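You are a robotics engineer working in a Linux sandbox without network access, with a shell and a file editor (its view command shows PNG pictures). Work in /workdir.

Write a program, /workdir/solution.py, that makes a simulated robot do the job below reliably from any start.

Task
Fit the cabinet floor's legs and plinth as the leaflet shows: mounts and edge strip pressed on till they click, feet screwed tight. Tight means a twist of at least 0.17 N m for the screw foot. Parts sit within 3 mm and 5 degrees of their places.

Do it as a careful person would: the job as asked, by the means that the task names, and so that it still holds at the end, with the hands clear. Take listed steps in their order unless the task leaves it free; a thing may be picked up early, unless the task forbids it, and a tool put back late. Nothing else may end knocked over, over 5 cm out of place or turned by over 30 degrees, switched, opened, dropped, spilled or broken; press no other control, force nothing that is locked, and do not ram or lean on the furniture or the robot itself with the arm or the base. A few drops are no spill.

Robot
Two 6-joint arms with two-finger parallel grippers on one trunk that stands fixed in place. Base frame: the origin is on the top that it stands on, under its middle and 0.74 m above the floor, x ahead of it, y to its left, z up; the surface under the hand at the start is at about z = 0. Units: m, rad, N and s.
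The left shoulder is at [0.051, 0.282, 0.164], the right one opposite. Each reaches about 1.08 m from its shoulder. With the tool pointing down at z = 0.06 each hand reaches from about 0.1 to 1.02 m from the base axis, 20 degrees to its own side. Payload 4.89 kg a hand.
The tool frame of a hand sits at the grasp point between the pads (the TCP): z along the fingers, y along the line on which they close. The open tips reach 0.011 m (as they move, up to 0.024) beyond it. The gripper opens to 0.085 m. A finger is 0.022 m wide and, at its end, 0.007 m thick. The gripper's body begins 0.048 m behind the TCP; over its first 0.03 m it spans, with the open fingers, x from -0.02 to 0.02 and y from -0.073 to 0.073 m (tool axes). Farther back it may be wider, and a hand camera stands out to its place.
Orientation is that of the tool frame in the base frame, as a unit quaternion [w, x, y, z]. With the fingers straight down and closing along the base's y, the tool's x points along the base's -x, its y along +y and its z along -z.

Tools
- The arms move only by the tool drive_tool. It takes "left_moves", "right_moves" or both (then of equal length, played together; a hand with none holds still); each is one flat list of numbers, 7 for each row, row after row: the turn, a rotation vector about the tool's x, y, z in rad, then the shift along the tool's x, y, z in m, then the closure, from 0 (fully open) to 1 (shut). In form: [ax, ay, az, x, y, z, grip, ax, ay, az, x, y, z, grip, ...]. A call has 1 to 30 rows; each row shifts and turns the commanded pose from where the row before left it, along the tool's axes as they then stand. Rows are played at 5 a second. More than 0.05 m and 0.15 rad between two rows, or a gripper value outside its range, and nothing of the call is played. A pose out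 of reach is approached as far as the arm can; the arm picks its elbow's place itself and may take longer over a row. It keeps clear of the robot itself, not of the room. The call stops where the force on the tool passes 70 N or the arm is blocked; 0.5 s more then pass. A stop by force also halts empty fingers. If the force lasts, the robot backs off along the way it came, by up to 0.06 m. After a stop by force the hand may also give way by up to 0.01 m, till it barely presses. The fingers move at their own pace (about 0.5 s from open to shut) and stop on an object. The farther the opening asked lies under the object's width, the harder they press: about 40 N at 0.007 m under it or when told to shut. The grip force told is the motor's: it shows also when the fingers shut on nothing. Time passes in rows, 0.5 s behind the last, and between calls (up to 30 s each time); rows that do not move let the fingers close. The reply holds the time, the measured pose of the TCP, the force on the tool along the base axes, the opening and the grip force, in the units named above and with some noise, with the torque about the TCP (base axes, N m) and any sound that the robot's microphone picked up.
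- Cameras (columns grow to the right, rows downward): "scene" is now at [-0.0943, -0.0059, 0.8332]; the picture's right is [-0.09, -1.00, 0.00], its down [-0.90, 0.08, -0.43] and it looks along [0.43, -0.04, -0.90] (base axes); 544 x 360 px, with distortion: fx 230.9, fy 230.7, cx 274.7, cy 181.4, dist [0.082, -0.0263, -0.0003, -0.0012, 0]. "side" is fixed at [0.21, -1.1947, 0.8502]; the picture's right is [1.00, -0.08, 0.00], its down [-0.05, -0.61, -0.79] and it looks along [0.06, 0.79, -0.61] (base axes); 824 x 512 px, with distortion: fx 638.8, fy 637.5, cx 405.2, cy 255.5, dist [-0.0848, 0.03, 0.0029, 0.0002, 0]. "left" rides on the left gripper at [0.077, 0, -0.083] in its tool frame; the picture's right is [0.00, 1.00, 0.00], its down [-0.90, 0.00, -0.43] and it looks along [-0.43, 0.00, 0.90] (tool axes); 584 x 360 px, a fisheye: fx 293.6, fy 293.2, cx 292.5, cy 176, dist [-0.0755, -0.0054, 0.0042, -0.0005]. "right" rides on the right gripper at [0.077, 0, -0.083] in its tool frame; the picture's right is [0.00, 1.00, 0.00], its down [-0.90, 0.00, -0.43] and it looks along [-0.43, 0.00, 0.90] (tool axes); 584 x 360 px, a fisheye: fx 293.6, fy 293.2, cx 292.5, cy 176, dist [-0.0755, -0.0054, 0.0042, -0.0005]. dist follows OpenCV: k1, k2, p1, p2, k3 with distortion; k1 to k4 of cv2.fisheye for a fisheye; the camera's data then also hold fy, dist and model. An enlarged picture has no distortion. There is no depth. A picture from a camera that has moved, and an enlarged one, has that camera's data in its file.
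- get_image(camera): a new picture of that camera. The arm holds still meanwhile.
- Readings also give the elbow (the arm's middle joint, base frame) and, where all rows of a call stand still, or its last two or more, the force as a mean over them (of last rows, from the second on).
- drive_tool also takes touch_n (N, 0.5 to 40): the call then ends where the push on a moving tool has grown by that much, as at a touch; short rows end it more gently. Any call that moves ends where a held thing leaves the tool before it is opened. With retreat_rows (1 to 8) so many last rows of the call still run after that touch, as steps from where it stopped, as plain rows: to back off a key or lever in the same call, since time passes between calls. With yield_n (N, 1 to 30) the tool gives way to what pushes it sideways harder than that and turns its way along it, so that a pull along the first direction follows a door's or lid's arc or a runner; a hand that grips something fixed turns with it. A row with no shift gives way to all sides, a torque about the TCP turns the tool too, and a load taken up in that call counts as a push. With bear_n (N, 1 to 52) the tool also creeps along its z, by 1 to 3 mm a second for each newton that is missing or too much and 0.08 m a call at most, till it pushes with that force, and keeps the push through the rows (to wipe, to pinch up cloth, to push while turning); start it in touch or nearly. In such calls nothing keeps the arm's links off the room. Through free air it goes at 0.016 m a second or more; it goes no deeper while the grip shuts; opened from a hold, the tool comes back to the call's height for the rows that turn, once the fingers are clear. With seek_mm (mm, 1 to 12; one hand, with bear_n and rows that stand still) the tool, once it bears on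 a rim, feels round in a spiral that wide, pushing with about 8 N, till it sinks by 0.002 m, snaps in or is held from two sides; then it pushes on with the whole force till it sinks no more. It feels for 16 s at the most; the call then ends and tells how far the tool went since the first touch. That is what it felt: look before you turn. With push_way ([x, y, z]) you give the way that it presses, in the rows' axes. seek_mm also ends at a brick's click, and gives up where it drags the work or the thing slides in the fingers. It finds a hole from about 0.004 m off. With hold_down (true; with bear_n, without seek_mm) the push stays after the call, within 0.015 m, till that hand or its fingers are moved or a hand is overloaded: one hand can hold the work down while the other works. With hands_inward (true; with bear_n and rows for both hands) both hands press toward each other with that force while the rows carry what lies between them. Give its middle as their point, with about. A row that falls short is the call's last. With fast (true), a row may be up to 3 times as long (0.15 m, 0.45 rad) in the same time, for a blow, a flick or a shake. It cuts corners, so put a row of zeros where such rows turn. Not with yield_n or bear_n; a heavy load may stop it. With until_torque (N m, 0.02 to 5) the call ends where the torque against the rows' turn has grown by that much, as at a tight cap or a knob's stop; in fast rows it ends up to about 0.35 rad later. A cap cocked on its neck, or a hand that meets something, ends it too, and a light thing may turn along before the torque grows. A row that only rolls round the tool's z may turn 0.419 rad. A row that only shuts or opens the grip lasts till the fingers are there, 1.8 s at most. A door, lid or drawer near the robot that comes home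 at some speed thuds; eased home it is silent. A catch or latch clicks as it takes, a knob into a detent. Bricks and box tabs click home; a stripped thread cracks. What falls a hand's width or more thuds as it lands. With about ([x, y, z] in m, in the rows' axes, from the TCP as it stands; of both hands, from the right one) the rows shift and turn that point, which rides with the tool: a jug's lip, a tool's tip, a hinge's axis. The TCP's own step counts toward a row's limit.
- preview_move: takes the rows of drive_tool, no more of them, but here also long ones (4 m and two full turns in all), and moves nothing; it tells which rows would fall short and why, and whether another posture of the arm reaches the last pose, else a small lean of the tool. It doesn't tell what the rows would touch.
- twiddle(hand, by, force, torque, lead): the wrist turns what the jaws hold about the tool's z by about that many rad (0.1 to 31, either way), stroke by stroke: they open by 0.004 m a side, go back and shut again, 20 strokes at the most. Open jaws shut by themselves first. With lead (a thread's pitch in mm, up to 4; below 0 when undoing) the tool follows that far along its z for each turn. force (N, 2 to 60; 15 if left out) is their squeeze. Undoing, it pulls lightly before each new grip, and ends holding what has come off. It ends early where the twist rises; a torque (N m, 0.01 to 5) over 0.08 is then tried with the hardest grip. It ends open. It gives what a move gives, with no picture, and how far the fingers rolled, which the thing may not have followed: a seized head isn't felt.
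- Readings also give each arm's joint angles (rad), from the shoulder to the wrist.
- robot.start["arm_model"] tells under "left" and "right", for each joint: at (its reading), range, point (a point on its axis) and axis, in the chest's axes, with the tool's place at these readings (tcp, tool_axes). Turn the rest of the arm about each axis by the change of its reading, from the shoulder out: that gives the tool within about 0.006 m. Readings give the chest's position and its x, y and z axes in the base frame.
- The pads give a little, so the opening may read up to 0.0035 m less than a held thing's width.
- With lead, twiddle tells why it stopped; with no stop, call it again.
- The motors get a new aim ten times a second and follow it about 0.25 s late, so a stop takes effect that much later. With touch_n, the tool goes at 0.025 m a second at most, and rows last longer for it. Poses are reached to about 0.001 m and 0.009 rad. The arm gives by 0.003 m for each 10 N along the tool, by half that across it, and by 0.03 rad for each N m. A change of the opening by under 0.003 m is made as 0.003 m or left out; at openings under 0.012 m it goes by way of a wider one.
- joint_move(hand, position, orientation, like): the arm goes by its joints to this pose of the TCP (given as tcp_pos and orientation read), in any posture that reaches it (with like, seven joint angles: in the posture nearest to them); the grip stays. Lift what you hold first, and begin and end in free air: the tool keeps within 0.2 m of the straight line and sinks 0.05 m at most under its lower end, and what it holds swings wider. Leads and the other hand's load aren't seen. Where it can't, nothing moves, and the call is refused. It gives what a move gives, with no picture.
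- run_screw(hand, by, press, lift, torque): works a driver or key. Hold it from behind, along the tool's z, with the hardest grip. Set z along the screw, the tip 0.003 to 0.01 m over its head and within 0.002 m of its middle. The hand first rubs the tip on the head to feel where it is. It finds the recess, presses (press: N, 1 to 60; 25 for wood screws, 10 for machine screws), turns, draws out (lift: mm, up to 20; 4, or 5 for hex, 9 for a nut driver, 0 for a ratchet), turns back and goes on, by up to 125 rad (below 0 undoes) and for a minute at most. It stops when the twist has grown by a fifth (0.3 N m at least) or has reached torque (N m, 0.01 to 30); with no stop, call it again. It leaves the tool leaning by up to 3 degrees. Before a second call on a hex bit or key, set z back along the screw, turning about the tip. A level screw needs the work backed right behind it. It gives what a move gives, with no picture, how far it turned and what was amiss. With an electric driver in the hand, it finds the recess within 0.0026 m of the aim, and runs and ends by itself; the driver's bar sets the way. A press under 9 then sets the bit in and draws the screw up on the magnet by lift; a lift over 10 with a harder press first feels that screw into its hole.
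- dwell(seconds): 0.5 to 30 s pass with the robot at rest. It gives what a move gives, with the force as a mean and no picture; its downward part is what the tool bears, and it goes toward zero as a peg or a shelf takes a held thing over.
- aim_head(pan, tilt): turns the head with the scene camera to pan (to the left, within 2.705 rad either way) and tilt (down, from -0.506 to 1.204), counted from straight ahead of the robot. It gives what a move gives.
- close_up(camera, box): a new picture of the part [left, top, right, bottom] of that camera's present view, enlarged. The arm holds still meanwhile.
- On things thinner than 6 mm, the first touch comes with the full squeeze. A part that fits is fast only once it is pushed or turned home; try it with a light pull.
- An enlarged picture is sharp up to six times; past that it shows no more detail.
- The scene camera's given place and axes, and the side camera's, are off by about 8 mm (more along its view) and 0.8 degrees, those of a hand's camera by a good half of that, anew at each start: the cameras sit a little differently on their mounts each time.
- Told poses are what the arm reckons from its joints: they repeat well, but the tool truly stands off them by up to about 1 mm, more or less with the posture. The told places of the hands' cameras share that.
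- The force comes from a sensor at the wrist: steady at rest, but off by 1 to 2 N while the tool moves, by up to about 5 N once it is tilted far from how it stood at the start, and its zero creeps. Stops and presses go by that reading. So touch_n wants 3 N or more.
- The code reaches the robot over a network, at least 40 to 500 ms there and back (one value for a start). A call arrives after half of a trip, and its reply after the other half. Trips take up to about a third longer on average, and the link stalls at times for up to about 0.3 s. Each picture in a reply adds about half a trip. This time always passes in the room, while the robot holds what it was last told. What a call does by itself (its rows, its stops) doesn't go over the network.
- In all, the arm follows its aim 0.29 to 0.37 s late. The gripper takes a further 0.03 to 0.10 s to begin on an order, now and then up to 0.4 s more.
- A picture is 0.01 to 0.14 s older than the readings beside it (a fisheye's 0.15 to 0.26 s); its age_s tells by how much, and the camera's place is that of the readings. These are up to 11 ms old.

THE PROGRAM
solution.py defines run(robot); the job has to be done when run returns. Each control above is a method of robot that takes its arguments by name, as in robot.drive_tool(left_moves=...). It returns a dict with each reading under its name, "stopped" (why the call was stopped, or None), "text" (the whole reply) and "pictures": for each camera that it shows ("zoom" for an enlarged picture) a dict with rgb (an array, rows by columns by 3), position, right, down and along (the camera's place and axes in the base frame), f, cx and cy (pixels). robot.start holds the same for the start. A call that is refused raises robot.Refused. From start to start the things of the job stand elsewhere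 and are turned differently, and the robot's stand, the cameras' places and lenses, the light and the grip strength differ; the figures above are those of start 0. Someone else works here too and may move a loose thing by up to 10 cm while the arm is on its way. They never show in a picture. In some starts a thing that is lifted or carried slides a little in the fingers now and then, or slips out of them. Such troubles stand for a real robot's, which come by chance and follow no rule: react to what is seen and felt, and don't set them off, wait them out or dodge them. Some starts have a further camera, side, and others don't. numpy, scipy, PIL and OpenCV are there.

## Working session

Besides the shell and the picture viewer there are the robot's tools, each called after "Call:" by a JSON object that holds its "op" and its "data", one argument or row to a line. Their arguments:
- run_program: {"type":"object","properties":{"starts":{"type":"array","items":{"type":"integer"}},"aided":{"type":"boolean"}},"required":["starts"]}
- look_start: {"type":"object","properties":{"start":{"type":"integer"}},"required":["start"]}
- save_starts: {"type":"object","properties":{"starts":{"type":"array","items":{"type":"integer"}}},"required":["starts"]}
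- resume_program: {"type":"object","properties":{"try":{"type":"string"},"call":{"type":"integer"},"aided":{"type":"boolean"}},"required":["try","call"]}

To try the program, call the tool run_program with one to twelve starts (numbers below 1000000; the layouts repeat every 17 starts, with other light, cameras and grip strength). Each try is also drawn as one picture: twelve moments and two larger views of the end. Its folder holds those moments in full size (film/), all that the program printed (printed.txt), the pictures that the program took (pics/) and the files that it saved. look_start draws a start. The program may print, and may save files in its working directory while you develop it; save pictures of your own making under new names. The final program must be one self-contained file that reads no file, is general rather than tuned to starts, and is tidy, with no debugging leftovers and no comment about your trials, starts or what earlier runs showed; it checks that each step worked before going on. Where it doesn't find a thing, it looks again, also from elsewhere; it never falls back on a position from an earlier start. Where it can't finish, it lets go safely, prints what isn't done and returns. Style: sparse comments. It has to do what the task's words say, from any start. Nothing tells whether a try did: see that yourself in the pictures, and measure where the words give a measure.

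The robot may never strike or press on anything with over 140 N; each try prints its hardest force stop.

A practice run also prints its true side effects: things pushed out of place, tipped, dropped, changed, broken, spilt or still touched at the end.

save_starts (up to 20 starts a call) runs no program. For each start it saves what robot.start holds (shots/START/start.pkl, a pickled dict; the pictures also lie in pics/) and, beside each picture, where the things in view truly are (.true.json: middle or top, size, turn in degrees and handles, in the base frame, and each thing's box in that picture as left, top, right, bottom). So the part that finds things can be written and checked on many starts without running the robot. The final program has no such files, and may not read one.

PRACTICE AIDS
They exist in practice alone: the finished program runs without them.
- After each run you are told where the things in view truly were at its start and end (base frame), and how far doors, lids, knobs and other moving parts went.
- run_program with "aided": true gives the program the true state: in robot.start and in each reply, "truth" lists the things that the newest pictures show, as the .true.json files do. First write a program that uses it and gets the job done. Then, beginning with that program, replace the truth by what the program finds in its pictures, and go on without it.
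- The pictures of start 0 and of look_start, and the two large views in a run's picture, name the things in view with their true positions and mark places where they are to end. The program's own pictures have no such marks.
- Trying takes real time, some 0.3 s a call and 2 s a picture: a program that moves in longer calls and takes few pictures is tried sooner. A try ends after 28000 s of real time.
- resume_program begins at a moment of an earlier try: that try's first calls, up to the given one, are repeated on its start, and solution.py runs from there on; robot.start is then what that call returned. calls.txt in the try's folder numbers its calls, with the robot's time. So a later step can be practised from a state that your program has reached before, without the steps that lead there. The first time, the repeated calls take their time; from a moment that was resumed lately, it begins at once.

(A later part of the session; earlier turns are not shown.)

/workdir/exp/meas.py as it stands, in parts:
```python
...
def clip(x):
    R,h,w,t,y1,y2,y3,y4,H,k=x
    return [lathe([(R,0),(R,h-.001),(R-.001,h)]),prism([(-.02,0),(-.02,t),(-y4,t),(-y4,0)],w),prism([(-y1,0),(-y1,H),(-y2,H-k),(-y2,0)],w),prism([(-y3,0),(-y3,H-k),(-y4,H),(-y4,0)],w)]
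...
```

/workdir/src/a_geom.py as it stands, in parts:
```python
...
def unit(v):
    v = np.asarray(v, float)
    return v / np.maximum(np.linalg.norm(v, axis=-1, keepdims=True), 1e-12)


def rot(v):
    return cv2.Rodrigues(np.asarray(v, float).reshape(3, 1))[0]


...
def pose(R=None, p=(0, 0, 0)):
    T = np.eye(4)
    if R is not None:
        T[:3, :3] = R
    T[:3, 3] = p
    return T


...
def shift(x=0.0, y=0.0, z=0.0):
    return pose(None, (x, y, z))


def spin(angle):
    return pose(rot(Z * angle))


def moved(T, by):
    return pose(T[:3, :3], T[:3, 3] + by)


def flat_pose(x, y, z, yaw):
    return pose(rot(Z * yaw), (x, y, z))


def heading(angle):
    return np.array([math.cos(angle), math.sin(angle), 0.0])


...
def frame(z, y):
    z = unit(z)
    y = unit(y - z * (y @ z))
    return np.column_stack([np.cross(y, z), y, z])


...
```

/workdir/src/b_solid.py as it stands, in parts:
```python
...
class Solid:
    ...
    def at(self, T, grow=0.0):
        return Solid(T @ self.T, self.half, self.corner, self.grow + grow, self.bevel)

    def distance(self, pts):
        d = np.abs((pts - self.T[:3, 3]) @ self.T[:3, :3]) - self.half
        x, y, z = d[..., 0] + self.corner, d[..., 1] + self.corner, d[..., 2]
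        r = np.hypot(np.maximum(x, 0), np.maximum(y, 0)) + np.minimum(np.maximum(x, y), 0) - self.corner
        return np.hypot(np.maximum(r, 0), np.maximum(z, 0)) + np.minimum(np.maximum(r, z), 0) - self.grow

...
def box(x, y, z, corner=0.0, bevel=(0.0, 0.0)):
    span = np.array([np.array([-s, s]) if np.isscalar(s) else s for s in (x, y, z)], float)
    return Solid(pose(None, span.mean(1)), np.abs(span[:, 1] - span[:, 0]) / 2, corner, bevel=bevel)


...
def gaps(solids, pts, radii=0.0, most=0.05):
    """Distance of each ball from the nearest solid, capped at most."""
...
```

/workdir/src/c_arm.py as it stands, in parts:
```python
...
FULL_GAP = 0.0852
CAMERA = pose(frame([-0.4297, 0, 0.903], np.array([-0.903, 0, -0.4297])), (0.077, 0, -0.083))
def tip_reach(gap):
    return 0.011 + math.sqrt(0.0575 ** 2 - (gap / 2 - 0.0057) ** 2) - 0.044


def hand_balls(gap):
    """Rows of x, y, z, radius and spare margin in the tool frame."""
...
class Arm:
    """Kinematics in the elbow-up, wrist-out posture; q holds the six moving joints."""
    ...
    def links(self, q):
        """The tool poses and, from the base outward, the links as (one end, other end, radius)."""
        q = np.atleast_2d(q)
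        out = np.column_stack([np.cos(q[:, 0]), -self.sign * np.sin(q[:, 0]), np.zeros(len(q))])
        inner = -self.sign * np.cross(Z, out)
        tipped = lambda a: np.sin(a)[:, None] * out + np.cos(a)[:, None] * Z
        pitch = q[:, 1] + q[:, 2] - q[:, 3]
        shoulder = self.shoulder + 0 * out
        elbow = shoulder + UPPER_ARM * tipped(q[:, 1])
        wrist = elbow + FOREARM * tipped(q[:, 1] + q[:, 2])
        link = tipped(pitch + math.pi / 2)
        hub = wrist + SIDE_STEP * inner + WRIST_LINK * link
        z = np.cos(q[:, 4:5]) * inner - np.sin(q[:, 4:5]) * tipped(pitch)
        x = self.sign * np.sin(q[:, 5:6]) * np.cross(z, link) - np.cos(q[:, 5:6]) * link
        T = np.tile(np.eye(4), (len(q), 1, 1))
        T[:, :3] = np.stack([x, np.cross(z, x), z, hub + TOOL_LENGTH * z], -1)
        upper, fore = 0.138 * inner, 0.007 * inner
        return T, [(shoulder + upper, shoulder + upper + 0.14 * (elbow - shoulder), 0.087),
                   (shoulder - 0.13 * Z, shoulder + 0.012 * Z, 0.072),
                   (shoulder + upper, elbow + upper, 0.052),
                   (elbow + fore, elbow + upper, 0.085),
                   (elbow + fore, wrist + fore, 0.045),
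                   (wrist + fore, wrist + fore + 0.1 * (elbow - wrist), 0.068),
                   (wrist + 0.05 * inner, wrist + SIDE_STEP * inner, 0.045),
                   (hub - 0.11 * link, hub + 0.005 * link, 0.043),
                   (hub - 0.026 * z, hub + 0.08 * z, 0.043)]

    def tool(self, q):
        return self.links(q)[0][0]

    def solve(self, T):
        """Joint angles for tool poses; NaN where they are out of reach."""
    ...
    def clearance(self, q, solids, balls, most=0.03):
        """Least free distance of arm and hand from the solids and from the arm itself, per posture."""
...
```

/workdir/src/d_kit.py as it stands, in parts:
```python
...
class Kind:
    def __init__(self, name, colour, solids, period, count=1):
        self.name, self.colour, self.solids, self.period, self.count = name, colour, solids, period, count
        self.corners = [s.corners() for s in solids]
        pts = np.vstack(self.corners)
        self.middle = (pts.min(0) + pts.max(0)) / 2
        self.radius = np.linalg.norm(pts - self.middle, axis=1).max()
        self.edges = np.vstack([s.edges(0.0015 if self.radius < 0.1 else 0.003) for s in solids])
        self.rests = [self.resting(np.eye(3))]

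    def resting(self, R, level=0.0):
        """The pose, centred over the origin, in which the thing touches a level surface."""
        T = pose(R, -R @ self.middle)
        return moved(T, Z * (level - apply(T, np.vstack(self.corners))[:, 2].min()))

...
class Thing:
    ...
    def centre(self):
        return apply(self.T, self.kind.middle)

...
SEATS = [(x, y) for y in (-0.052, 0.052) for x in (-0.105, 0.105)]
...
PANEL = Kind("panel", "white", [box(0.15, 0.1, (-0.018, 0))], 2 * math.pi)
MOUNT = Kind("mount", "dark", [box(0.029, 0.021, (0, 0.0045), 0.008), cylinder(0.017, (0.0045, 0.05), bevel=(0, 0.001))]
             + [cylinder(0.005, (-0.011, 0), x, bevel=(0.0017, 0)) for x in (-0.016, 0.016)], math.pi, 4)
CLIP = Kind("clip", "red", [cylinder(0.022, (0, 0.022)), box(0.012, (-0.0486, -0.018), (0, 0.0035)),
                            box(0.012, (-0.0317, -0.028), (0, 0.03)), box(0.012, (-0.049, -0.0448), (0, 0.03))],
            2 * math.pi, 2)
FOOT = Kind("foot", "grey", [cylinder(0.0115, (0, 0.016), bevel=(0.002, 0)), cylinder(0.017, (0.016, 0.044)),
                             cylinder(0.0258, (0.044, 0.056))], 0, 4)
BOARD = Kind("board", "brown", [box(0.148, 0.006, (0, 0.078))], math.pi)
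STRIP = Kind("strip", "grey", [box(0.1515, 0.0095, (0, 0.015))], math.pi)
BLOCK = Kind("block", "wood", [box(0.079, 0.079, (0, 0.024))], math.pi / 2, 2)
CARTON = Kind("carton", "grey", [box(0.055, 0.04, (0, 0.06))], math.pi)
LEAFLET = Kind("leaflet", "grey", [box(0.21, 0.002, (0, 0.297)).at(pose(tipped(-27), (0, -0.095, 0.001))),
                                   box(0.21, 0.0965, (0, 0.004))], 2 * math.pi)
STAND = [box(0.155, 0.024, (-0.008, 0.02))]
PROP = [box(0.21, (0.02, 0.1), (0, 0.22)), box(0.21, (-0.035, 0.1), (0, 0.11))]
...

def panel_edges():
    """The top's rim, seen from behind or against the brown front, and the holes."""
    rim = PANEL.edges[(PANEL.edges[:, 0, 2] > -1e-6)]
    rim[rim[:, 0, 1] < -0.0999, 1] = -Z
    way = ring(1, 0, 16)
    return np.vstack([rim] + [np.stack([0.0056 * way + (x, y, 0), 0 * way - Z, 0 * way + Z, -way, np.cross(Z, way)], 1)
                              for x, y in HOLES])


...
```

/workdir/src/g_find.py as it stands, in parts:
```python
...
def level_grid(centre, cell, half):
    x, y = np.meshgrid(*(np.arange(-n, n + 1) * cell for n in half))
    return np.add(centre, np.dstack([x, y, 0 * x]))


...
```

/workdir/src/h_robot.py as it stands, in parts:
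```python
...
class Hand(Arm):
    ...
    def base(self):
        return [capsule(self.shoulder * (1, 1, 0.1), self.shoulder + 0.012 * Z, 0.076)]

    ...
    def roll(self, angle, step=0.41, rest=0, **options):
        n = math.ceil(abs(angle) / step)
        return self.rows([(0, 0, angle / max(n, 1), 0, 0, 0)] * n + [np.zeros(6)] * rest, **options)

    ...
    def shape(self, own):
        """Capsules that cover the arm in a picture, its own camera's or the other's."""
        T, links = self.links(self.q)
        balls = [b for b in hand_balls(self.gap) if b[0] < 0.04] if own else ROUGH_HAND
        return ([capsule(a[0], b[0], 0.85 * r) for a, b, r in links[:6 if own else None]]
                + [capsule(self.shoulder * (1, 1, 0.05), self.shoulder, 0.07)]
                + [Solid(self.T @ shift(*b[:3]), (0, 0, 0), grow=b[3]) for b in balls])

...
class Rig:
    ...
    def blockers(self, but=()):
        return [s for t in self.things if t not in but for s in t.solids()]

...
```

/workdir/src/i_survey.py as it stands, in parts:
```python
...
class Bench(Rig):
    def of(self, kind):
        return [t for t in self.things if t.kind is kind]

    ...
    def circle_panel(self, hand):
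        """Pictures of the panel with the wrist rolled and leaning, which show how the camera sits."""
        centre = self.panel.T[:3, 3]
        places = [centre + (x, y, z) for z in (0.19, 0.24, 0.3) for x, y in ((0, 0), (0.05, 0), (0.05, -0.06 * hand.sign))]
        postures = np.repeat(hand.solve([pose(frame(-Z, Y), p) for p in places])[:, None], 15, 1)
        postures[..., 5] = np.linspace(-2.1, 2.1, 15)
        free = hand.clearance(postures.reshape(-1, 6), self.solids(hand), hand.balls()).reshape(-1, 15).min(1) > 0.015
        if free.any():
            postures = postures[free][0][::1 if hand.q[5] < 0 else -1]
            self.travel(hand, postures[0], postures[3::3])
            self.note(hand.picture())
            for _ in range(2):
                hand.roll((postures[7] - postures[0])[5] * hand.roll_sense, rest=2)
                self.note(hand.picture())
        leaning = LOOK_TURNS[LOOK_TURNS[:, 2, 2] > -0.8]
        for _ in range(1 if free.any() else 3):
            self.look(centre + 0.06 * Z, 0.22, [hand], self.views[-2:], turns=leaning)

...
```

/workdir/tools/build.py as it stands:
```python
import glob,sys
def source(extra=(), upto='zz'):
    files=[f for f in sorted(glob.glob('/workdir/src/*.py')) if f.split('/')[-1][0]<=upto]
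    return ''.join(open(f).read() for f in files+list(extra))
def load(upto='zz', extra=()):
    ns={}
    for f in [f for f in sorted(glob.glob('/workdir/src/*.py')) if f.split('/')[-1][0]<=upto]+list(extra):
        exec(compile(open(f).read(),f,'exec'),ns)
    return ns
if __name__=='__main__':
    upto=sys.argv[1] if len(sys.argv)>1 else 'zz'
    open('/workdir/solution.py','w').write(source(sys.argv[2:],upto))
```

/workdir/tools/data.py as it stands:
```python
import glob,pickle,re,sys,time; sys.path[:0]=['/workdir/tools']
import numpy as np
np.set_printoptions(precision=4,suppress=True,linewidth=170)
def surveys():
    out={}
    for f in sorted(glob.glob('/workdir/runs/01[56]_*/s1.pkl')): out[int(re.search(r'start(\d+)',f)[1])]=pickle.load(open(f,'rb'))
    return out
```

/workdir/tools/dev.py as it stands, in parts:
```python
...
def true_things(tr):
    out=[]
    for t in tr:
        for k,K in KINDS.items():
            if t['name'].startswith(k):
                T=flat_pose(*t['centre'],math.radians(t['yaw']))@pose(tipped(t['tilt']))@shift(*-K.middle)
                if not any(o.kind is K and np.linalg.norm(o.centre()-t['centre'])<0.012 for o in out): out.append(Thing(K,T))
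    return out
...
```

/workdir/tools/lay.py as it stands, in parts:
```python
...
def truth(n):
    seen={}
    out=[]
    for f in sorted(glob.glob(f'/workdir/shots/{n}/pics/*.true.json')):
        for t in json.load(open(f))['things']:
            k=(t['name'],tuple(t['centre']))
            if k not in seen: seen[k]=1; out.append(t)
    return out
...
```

```bash
cd /workdir && sed -i 's/hand.roll((postures\[7\] - postures\[0\])\[5\] \* hand.roll_sense, rest=2)/hand.roll((postures[0] - postures[7])[5] * hand.sign, rest=2)/' src/i_survey.py && cat > src/j_plan.py <<'EOF'


# ---------------------------------------------------------------- choosing grasps

class Grasps:
    """Tool poses in a thing's frame, all of one width, that keep the hand off the rest of the thing."""

    def __init__(self, kind, width, specs):
        poses, costs = [], []
        for point, across, lean, depth, cost in specs:
            closing = heading(math.radians(across))
            approach = rot(closing * math.radians(lean)) @ -Z
            for flip in 1, -1:
                poses.append(pose(frame(approach, flip * closing), point - approach * (tip_reach(width) - depth)))
                costs.append(cost)
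        T, keep = np.array(poses), True
        for back, spare in (0, 0.003), (0.012, 0.006), (0.024, 0.006), (0.04, 0.006):
            balls = hand_balls(width + spare)
            pts = (balls[:, :3] - back * Z) @ T[:, :3, :3].transpose(0, 2, 1) + T[:, None, :3, 3]
            keep &= gaps(kind.solids, pts, balls[:, 3], 0.002).min(1) > 0
        self.width, self.T, self.cost = width, T[keep], np.array(costs)[keep]


def corner_drop(lean, depth=0.009):
    """How far a leaning fingertip's corner lies beyond the point that is gripped."""
    return depth * abs(math.cos(math.radians(lean))) + 0.011 * math.sin(math.radians(lean))


def grasp_table():
    around = range(0, 360, 15)
    long_ways = lambda z, depth: [((x, 0, z), 90, lean, depth, 12 * abs(x)) for x in np.arange(-0.09, 0.1, 0.03)
                                  for lean in (0, 20, -20, 40, -40)]
    return {
        MOUNT: [Grasps(MOUNT, 0.034, [((0, 0, 0.0055 + corner_drop(lean)), a, lean, 0.009, 0.3 * abs(math.sin(math.radians(a))))
                                      for a in around for lean in (0, 15, 28, 38, 46, 54, 62, 75, 90)]
                       + [((0, 0, 0.034), a, lean, 0.009, 0.5) for a in around for lean in (60, 75, 90, 105, 120, 135)])],
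        CLIP: [Grasps(CLIP, 0.044, [((0, 0, min(0.004 + corner_drop(lean), 0.017)), a, lean, 0.009, 0.2 * abs(math.sin(math.radians(a))))
                                    for a in around for lean in (0, 20, 40)])],
        FOOT: [Grasps(FOOT, 0.0516, [((0, 0, 0.05), a, lean, 0.013, 0.6 * (lean > 0)) for a in around
                                     for lean in (0, 20, 35, 50, 70)]),
               Grasps(FOOT, 0.034, [((0, 0, 0.043 - corner_drop(lean)), a, lean, 0.009, 1) for a in around
                                    for lean in (90, 110, 120, 130, 140)])],
        BOARD: [Grasps(BOARD, 0.012, long_ways(0.064, 0.012))],
        STRIP: [Grasps(STRIP, 0.019, [((x, 0, 0.0035 + corner_drop(abs(lean), 0.006)), a, lean, 0.006, cost)
                                      for (x, _, _), a, lean, _, cost in long_ways(0, 0)])],
    }


class Move:
    def __init__(self, cost, hand, thing, grasp, width, opening, target):
        self.cost, self.hand, self.thing, self.grasp = cost, hand, thing, grasp
        self.width, self.opening, self.target = width, opening, target


def awkwardness(T):
    """Grows as the tool leans and as its camera sinks to the bench."""
    return np.arccos(np.clip(-T[:, 2, 2], -1, 1)) ** 2 + 1.2 * np.maximum(0.45 - T[:, 2, :3] @ unit(CAMERA[:3, 3]), 0)


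STAND_OFF, LIFT = 0.07, 0.08


class Planner(Bench):
    def __init__(self, robot):
        super().__init__(robot)
        self.grasps = grasp_table()

    def tightness(self, hand, T, rise, solids, opening):
        """A cost for each tool pose, from the room along the ways in and up; infinite where there is none."""
        balls, cost, first = hand_balls(opening), np.zeros(len(T)), hand.solve(T)
        least = np.where(np.isnan(first[:, 0]), -1, 0.012)
        for back, up in (0, 0), (0.02, 0), (0, 0.025), (0.045, 0), (0, rise / 2), (STAND_OFF, 0), (0, rise):
            live = np.flatnonzero(least > 0.0015)
            P = T[live].copy()
            P[:, :3, 3] += up * Z - back * P[:, :3, 2]
            q = hand.solve(P)
            free = hand.clearance(q, solids, balls, 0.012)
            least[live] = np.minimum(least[live], np.where(np.abs(q - first[live]).max(1) < 1, free, -1))
        return np.where(least > 0.0015, 0.003 / np.maximum(least, 0.0015), np.inf)

    def moves(self, thing, targets, rise, but=(), most=1):
        """The best ways to carry a thing to one of the target poses in a single grasp."""
        out, targets = [], np.array(targets)
        for hand, family in ((h, f) for h in self.hands for f in self.grasps[thing.kind]):
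            solids = self.solids(hand, [thing, *but])
            picks = thing.T @ family.T
            places = targets[:, None] @ family.T
            live = np.flatnonzero((picks[:, 2, 2] < -0.25) & (places[:, :, 2, 2] < -0.4).any(0))
            if not len(live):
                continue
            picks, places = picks[live], places[:, live].reshape(-1, 4, 4)
            spare = np.array([0.014, 0.007])
            room = np.array([self.tightness(hand, picks, LIFT, solids, family.width + s) + 0.006 / s for s in spare])
            q, p = hand.solve(picks), hand.solve(places).reshape(len(targets), -1, 6)
            cost = family.cost[live] + room.min(0) + awkwardness(picks) + 0.04 * np.abs(q - hand.q).sum(1)
            cost = cost + awkwardness(places).reshape(p.shape[:2]) + 0.04 * np.abs(p - q).sum(2)
            if thing.kind is FOOT:
                cost -= 0.12 * hand.sign * p[..., 5]
            cost = np.where(np.isfinite(cost) & (places[:, 2, 2] < -0.4).reshape(cost.shape), cost, np.inf).ravel()
            order, found = np.argsort(cost)[:np.isfinite(cost).sum()], []
            for first in range(0, min(len(order), 1200), 120):
                part = order[first:first + 120]
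                total = cost[part] + self.tightness(hand, places[part], rise, solids, family.width + 0.008)
                found += [(c, *divmod(k, len(live))) for c, k in zip(total, part) if np.isfinite(c)]
                if len({target for _, target, _ in found}) >= most:
                    break
            best = {target: (c, k) for c, target, k in sorted(found, reverse=True)}
            out += [Move(c, hand, thing, family.T[live[k]], family.width, family.width + spare[room[:, k].argmin()],
                         targets[target]) for target, (c, k) in best.items()]
        return sorted(out, key=lambda m: m.cost)[:most]

    def free_spots(self, thing):
        """Clear places on the bench, well within reach of both arms where that is possible."""
        grid = level_grid((0.42, 0, 0.012), 0.02, (10, 30)).reshape(-1, 3)
        solids = self.blockers([thing]) + self.fixtures + [s for hand in self.hands for s in hand.base()]
        room = np.minimum(gaps(solids, grid, most=0.14), -self.top.distance(grid))
        worth, spots = np.where(room > thing.kind.radius + 0.025, room - 0.05 * np.abs(grid[:, 1]), -1), []
        while len(spots) < 3 and worth.max() > 0:
            spots.append(grid[worth.argmax()] * (1, 1, 0))
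            worth[np.linalg.norm(grid - spots[-1], axis=1) < 0.2] = -1
        return spots

    def detour(self, thing, targets, rise):
        """A move that sets the thing down elsewhere so that it can then be carried to a target."""
        kind, options = thing.kind, []
        for rest in kind.stable:
            poses = [moved(spin(k * math.pi / 6) @ rest, spot) for spot in self.free_spots(thing) for k in range(12)]
            for move in self.moves(thing, poses, LIFT, most=6) if poses else []:
                onward = self.moves(Thing(kind, move.target), targets, rise, [thing])
                options.append((move.cost + (onward[0].cost if onward else 20 - 5 * move.target[2, 2]), move))
        return min(options, key=lambda o: o[0])[1] if options else None
EOF
python - <<'EOF'
s=open('/workdir/src/d_kit.py').read()
s=s.replace("        self.rests = [self.resting(np.eye(3))]\n","        self.rests = [self.resting(np.eye(3))]\n        self.stable = list(self.rests)\n")
s=s.replace('''

def panel_edges''','''MOUNT.stable, FOOT.stable = [MOUNT.rests[0], MOUNT.rests[2]], FOOT.rests[:2]


def panel_edges''')
open('/workdir/src/d_kit.py','w').write(s)
s=open('/workdir/src/c_arm.py').read()
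s=s.replace("        q = np.atleast_2d(q)\n        out = np.full(len(q), -1.0)","        q = np.reshape(q, (-1, 6))\n        out = np.full(len(q), -1.0)")
open('/workdir/src/c_arm.py','w').write(s)
EOF
cat > tools/mock.py <<'EOF'
"""Kinematic stand-in for the robot, with the things at their true places."""
import sys; sys.path[:0]=['/workdir/tools']
from dev import *
class Mock:
    def __init__(s,n):
        s.start=pickle.load(open(f'/workdir/shots/{n}/start.pkl','rb')); s.r=dict(s.start); s.A={k:Arm(k,s.start) for k in('left','right')}
        s.T={k:s.A[k].tool(np.delete(s.start[k+'_joint angles'],2)) for k in s.A}; s.r['stopped']=None
    def drive_tool(s,**kw):
        for k in s.A:
            rows=np.reshape(kw.get(k+'_moves',[]),(-1,7)); assert len(rows)<=30
            if not len(rows): continue
            for r in rows:
                assert (np.linalg.norm(r[:3])<=0.15 or (np.abs(r[[0,1,3,4,5]]).max()==0 and abs(r[2])<0.419)) and np.linalg.norm(r[3:6])<=0.05,r
                s.T[k]=s.T[k]@pose(rot(r[:3]),r[3:6]); s.r['time']+=0.2
            a=s.A[k]; lo,hi=a.low.copy(),a.high.copy(); a.low=lo-0.08; a.high=hi+0.08; q=a.solve(s.T[k])[0]; a.low,a.high=lo,hi; assert not np.isnan(q[0]); s.r['time']+=0.8
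            s.r[k+'_joint angles']=np.insert(q,2,0); s.r[k+'_tcp_pos']=s.T[k][:3,3]; s.r[k+'_orientation']=np.roll(Rotation.from_matrix(s.T[k][:3,:3]).as_quat(),1); s.r[k+'_finger_gap']=FULL_GAP*(1-rows[-1,6])
        return dict(s.r)
    def get_image(s,camera):
        p=dict(s.start['pictures'][camera]); C=s.T[camera]@CAMERA; p.update(position=C[:3,3],right=C[:3,0],down=C[:3,1],along=C[:3,2]); s.r['time']+=0.4
        return dict(stopped=None,pictures={camera:p})
def true_world(n):
    tr=truth(n); TH=true_things(tr); b=[t for t in TH if t.kind is BOARD][0]; y0=b.T[1,3]-0.21
    if n==6: x0=0.25
    else: x0=0.3
    TH+=[Thing(BLOCK,flat_pose(x0,y0+s*0.333,0,0)) for s in(1,-1)]
    for t in tr:
        for K in (LEAFLET,CARTON):
            if K.name in t['name'] and not any(u.kind is K for u in TH): TH.append(Thing(K,flat_pose(*t['centre'][:2],0,math.radians(t['yaw']))))
    return TH
EOF
cat > exp/p1.py <<'EOF'
import sys; sys.path[:0]=['tools']
from mock import *
for n in map(int,sys.argv[1:]):
    P=Planner(Mock(n)); P.things=true_world(n); P.panel=P.of(PANEL)[0]; P.top=box((-0.15,0.8),(-0.7,0.58),1)
    P.fixtures=[s.at(t.T) for kind, solids in ((BOARD, STAND), (LEAFLET, PROP)) for t in P.of(kind) for s in solids]
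    o=[]; t0=time.time(); done=[]
    for kind,rels,spins,rise in ((MOUNT,[shift(x,y) for x,y in SEATS],2,0.1),(CLIP,[shift(x,y,0.0045) for x,y in SEATS[:2]],1,0.12),(FOOT,[shift(x,y,0.034) for x,y in SEATS],24,0.1),(BOARD,[shift(0,-0.0902,0.008)],2,0.1),(STRIP,[shift(0,-0.0902,0.0735)],2,0.08)):
        o.append('|'+kind.name[0])
        for rel in sorted(rels,key=lambda r:-min(np.linalg.norm((P.panel.T@r)[:2,3]-h.shoulder[:2]) for h in P.hands)):
            targets=[P.panel.T@rel@spin(2*math.pi*k/spins) for k in range(spins)]
            for tr in range(4):
                loose=[t for t in P.of(kind) if t not in done]
                M=sorted([m for t in loose for m in P.moves(t,targets,rise)],key=lambda m:m.cost); direct=bool(M)
                if not M: M=[m for m in [P.detour(t,targets,rise) for t in loose[:1]] if m]
                if not M: o.append('FAIL(%s)'%[ (t.centre()*1000).astype(int).tolist() for t in loose]); break
                m=M[0]; ln=lambda T:round(math.degrees(math.acos(min(1,-T[2,2]))))
                o.append(('' if direct else 'D')+m.hand.side[0]+'%.1f'%m.cost+('(%d,%d)'%(ln(m.thing.T@m.grasp),ln(m.target@m.grasp)) if ln(m.thing.T@m.grasp)+ln(m.target@m.grasp)>3 else '')+('n' if m.opening-m.width<0.01 else ''))
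                m.thing.T=m.target
                if direct: done.append(m.thing); break
    print(n,'%.0fs'%(time.time()-t0),' '.join(o),flush=True)
EOF
export OMP_NUM_THREADS=1; (python exp/p1.py 0 1 2 3 4 5 6 7 8 > /tmp/o1 2>&1 &  python exp/p1.py 9 10 11 12 13 14 15 16 > /tmp/o2 2>&1; wait); cat /tmp/o1 /tmp/o2
```

```text
0 3s |m r3.5(33,62) r3.5(30,60) FAIL([[172, -380, 20], [226, 416, 19]]) FAIL([[172, -380, 20], [226, 416, 19]]) |c r1.7 l1.5 |f l0.9 r0.9 l0.9 r1.8(20,20) |b l1.1 |s l1.6
1 7s |m l3.6(41,54) Dr2.0(20,43) l1.5(17,15) Dr2.2(41,22) l1.5(17,15) FAIL([[195, -359, 20]]) |c r1.6 l1.4 |f r0.8 l0.9 r0.9 Dr7.0(50,58)n Dl2.2(18,18) l2.6(52,20) |b l1.1 |s l1.7
2 6s |m r3.1(33,61) Dr2.9(16,59) r1.5(17,14) r3.5(41,53) Dr2.9(49,14) r1.5(17,16) |c l1.7 r1.8 |f l0.8 l0.9 r1.0 r1.9(20,21) |b r1.2 |s r1.7
3 3s |m l3.3(57,38) FAIL([[204, -392, 19], [172, 176, 20], [504, -415, 20]]) FAIL([[204, -392, 19], [172, 176, 20], [504, -415, 20]]) l3.9(49,46) |c r1.4 l1.9 |f r0.8 l0.9 r0.9 r1.7(20,20) |b l1.1 |s l1.7
4 8s |m l3.4(33,62) Dl2.2(22,44) l1.5(17,15) Dr2.7(5,58) l1.5(17,15) Dr4.9(18,18) Dl2.0(41,22) l1.5(17,15) |c r1.7 r1.7 |f l0.8 r0.8 r0.8 r1.8(20,20) |b l1.0 |s l1.6
5 8s |m l3.3(57,38) Dr2.9(16,59) r1.5(17,15) Dl2.0(20,43) r1.5(17,15) Dl2.1(33,30) r1.5(17,15) |c l1.6 l1.8 |f r0.9 r0.9 r1.0 l2.4(35,35) |b l1.1 |s r2.2(20,20)
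6 6s |m Dr2.1(20,43) r1.6(18,15) Dl2.9(23,59) l1.6(18,15) FAIL([[110, 82, 19], [247, -324, 34]]) FAIL([[110, 82, 19], [247, -324, 34]]) |c l1.7 r1.4 |f r0.8 r0.9 l2.8(38,35) Dr5.8(48,48) r2.4(52,20) |b r1.2 |s l1.7
7 5s |m r4.5(33,62)n Dr1.3(5,5) r3.5(33,62) Dr3.1(25,44) l1.5(17,15) FAIL([[218, -387, 26]]) |c l1.7 r2.1(20,20) |f l0.8 r0.8 l0.9 l1.0 |b l1.0 |s l1.6
8 6s |m l2.8(34,46) Dr1.9(20,43) r1.5(17,15) l3.6(36,54) Dl2.0(20,43) l1.5(17,15) |c l1.7 r1.7 |f r0.8 l0.9 l0.8 r2.3(35,35) |b l1.1 |s r1.6
9 2s |m l1.4 FAIL([[285, 437, 19], [484, -392, 20], [451, -4, 21]]) FAIL([[285, 437, 19], [484, -392, 20], [451, -4, 21]]) FAIL([[285, 437, 19], [484, -392, 20], [451, -4, 21]]) |c l1.5 r3.1n |f l0.8 r1.8(20,22) r2.9(37,33) FAIL([[359, 523, 28]]) |b l1.1 |s r1.6
10 7s |m l3.4(49,46) Dr2.5(20,43) r1.5(17,15) Dr3.4(16,59)n r1.5(17,15) Dr3.0(16,59) r1.5(17,15) |c l1.6 r2.4n |f l0.8 r0.8 l0.9 r1.7(20,20) |b l1.1 |s r2.3n
11 3s |m l1.7(11,15) l4.5(57,38) r4.2(49,46) FAIL([[170, -338, 19]]) |c l1.7 r1.5 |f r0.8 l0.9 r0.9 l2.3(35,35) |b l1.1 |s FAIL([[225, -150, 8]])
12 7s |m l1.6(15,15) Dr2.2(5,58) r1.5(17,15) Dl2.1(20,43) r1.5(17,15) Dr1.9(20,43) r1.5(17,15) |c l1.6 r1.9 |f l0.9 r0.9 r1.0 l5.9(50,50) |b l1.1 |s r1.6
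13 6s |m l3.4(33,62) l3.7(33,62) Dr2.9(16,59) r1.6(17,15) Dr2.1(20,43) l1.5(17,15) |c l1.6 r1.6 |f l0.9 r1.7(20,20) l3.4(40,35) Dl3.8(48,48) l2.5(52,20) |b l1.1 |s l1.6
14 5s |m l1.5 l2.1(10,38) Dr3.3(5,58)n r1.5(17,15) Dr2.0(20,43) r1.5(17,15) |c l1.7 r1.9(20,20) |f r0.8 l0.9 r2.4(52,20) FAIL([[117, 302, 28]]) |b l1.1 |s l1.8
15 5s |m l1.6(15,15) Dr2.7(20,43)n r1.5(17,15) FAIL([[146, 313, 20], [194, -211, 19]]) FAIL([[146, 313, 20], [194, -211, 19]]) |c r1.7 FAIL([[304, 627, 15]]) |f r0.8 l0.8 r0.9 l2.5(35,35) |b l1.1 |s l1.7
16 3s |m r1.7(18,15) r3.6(41,54) l4.1(43,54) FAIL([[186, 388, 20]]) |c r1.6 l1.7 |f l0.9 l0.9 r1.7(20,20) l1.8(20,20) |b l1.1 |s r2.1
```

```bash
cd /workdir && ls -la . src tools exp && wc -l src/*
```

```text
.:
total 68
drwxr-xr-x 10 agent agent  4096 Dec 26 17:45 .
drwxr-xr-x 22 root  root   4096 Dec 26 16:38 ..
-rw-r--r--  1 agent agent    49 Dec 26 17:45 .gitignore
drwxr-xr-x  2 agent agent  4096 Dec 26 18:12 exp
drwxr-xr-x  2 agent agent  4096 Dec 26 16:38 pics
drwxr-xr-x 36 agent agent  4096 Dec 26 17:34 runs
drwxr-xr-x 19 agent agent  4096 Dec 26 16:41 shots
-rw-r--r--  1 agent agent 17989 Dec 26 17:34 solution.py
drwxr-xr-x  2 agent agent  4096 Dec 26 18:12 src
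drwxr-xr-x  3 agent agent  4096 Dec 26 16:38 start0
drwxr-xr-x  2 agent agent  4096 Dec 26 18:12 tools
drwxr-xr-x  2 agent agent  4096 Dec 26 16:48 v

exp:
total 102980
drwxr-xr-x  2 agent agent      4096 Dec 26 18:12 .
drwxr-xr-x 10 agent agent      4096 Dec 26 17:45 ..
-rw-r--r--  1 agent agent       256 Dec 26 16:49 E.npy
-rw-r--r--  1 agent agent      2213 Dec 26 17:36 an2.py
-rw-r--r--  1 agent agent       994 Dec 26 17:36 an3.py
-rw-r--r--  1 agent agent      1440 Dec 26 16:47 base0.py
-rw-r--r--  1 agent agent       265 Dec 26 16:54 brief.py
-rw-r--r--  1 agent agent      2464 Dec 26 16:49 cal1.py
-rw-r--r--  1 agent agent      1874 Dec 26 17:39 col.py
-rw-r--r--  1 agent agent      1711 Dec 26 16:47 e1.py
-rw-r--r--  1 agent agent      2388 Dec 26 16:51 e2.py
-rw-r--r--  1 agent agent      1834 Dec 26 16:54 e3.py
-rw-r--r--  1 agent agent      1003 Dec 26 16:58 e4.py
-rw-r--r--  1 agent agent      1397 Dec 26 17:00 e5.py
-rw-r--r--  1 agent agent       687 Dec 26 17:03 e6.py
-rw-r--r--  1 agent agent       733 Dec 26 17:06 e7.py
-rw-r--r--  1 agent agent       792 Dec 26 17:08 e8.py
-rw-r--r--  1 agent agent       726 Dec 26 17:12 e9.py
-rw-r--r--  1 agent agent       670 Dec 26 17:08 ecc.py
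-rw-r--r--  1 agent agent      5083 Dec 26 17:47 eyes.pkl
-rw-r--r--  1 agent agent      4791 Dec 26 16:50 meas.py
-rw-r--r--  1 agent agent      1725 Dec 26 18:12 p1.py
-rw-r--r--  1 agent agent 105311874 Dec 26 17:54 pix.pkl
-rw-r--r--  1 agent agent      3445 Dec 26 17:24 s1.py
-rw-r--r--  1 agent agent      2733 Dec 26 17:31 s2.py
-rw-r--r--  1 agent agent      2324 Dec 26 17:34 s3.py
-rw-r--r--  1 agent agent       859 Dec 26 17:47 t1.py
-rw-r--r--  1 agent agent      1506 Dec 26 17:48 t2.py
-rw-r--r--  1 agent agent      1350 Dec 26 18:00 t3.py
-rw-r--r--  1 agent agent       851 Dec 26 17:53 t4.py
-rw-r--r--  1 agent agent      2553 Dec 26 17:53 t5.py
-rw-r--r--  1 agent agent       508 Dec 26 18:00 t6.py
-rw-r--r--  1 agent agent       741 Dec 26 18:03 t7.py

src:
total 88
drwxr-xr-x  2 agent agent  4096 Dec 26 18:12 .
drwxr-xr-x 10 agent agent  4096 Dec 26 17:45 ..
-rw-r--r--  1 agent agent  2011 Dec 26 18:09 a_geom.py
-rw-r--r--  1 agent agent  3745 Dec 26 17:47 b_solid.py
-rw-r--r--  1 agent agent 10804 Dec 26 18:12 c_arm.py
-rw-r--r--  1 agent agent  4271 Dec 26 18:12 d_kit.py
-rw-r--r--  1 agent agent  4533 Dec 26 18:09 e_view.py
-rw-r--r--  1 agent agent  5273 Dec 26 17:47 f_fit.py
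-rw-r--r--  1 agent agent  8070 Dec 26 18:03 g_find.py
-rw-r--r--  1 agent agent  9578 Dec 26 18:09 h_robot.py
-rw-r--r--  1 agent agent  4749 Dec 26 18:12 i_survey.py
-rw-r--r--  1 agent agent  7681 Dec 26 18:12 j_plan.py

tools:
total 36
drwxr-xr-x  2 agent agent 4096 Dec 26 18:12 .
drwxr-xr-x 10 agent agent 4096 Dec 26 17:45 ..
-rw-r--r--  1 agent agent  559 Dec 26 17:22 build.py
-rw-r--r--  1 agent agent  316 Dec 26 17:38 data.py
-rw-r--r--  1 agent agent 3843 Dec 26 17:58 dev.py
-rw-r--r--  1 agent agent  730 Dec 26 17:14 lay.py
-rw-r--r--  1 agent agent 1906 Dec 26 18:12 mock.py
-rw-r--r--  1 agent agent 1280 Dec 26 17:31 mock0.py
-rw-r--r--  1 agent agent  513 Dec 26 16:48 mont.py
   93 src/a_geom.py
   77 src/b_solid.py
  189 src/c_arm.py
   84 src/d_kit.py
   97 src/e_view.py
   88 src/f_fit.py
  154 src/g_find.py
  213 src/h_robot.py
   95 src/i_survey.py
  131 src/j_plan.py
 1221 total
```

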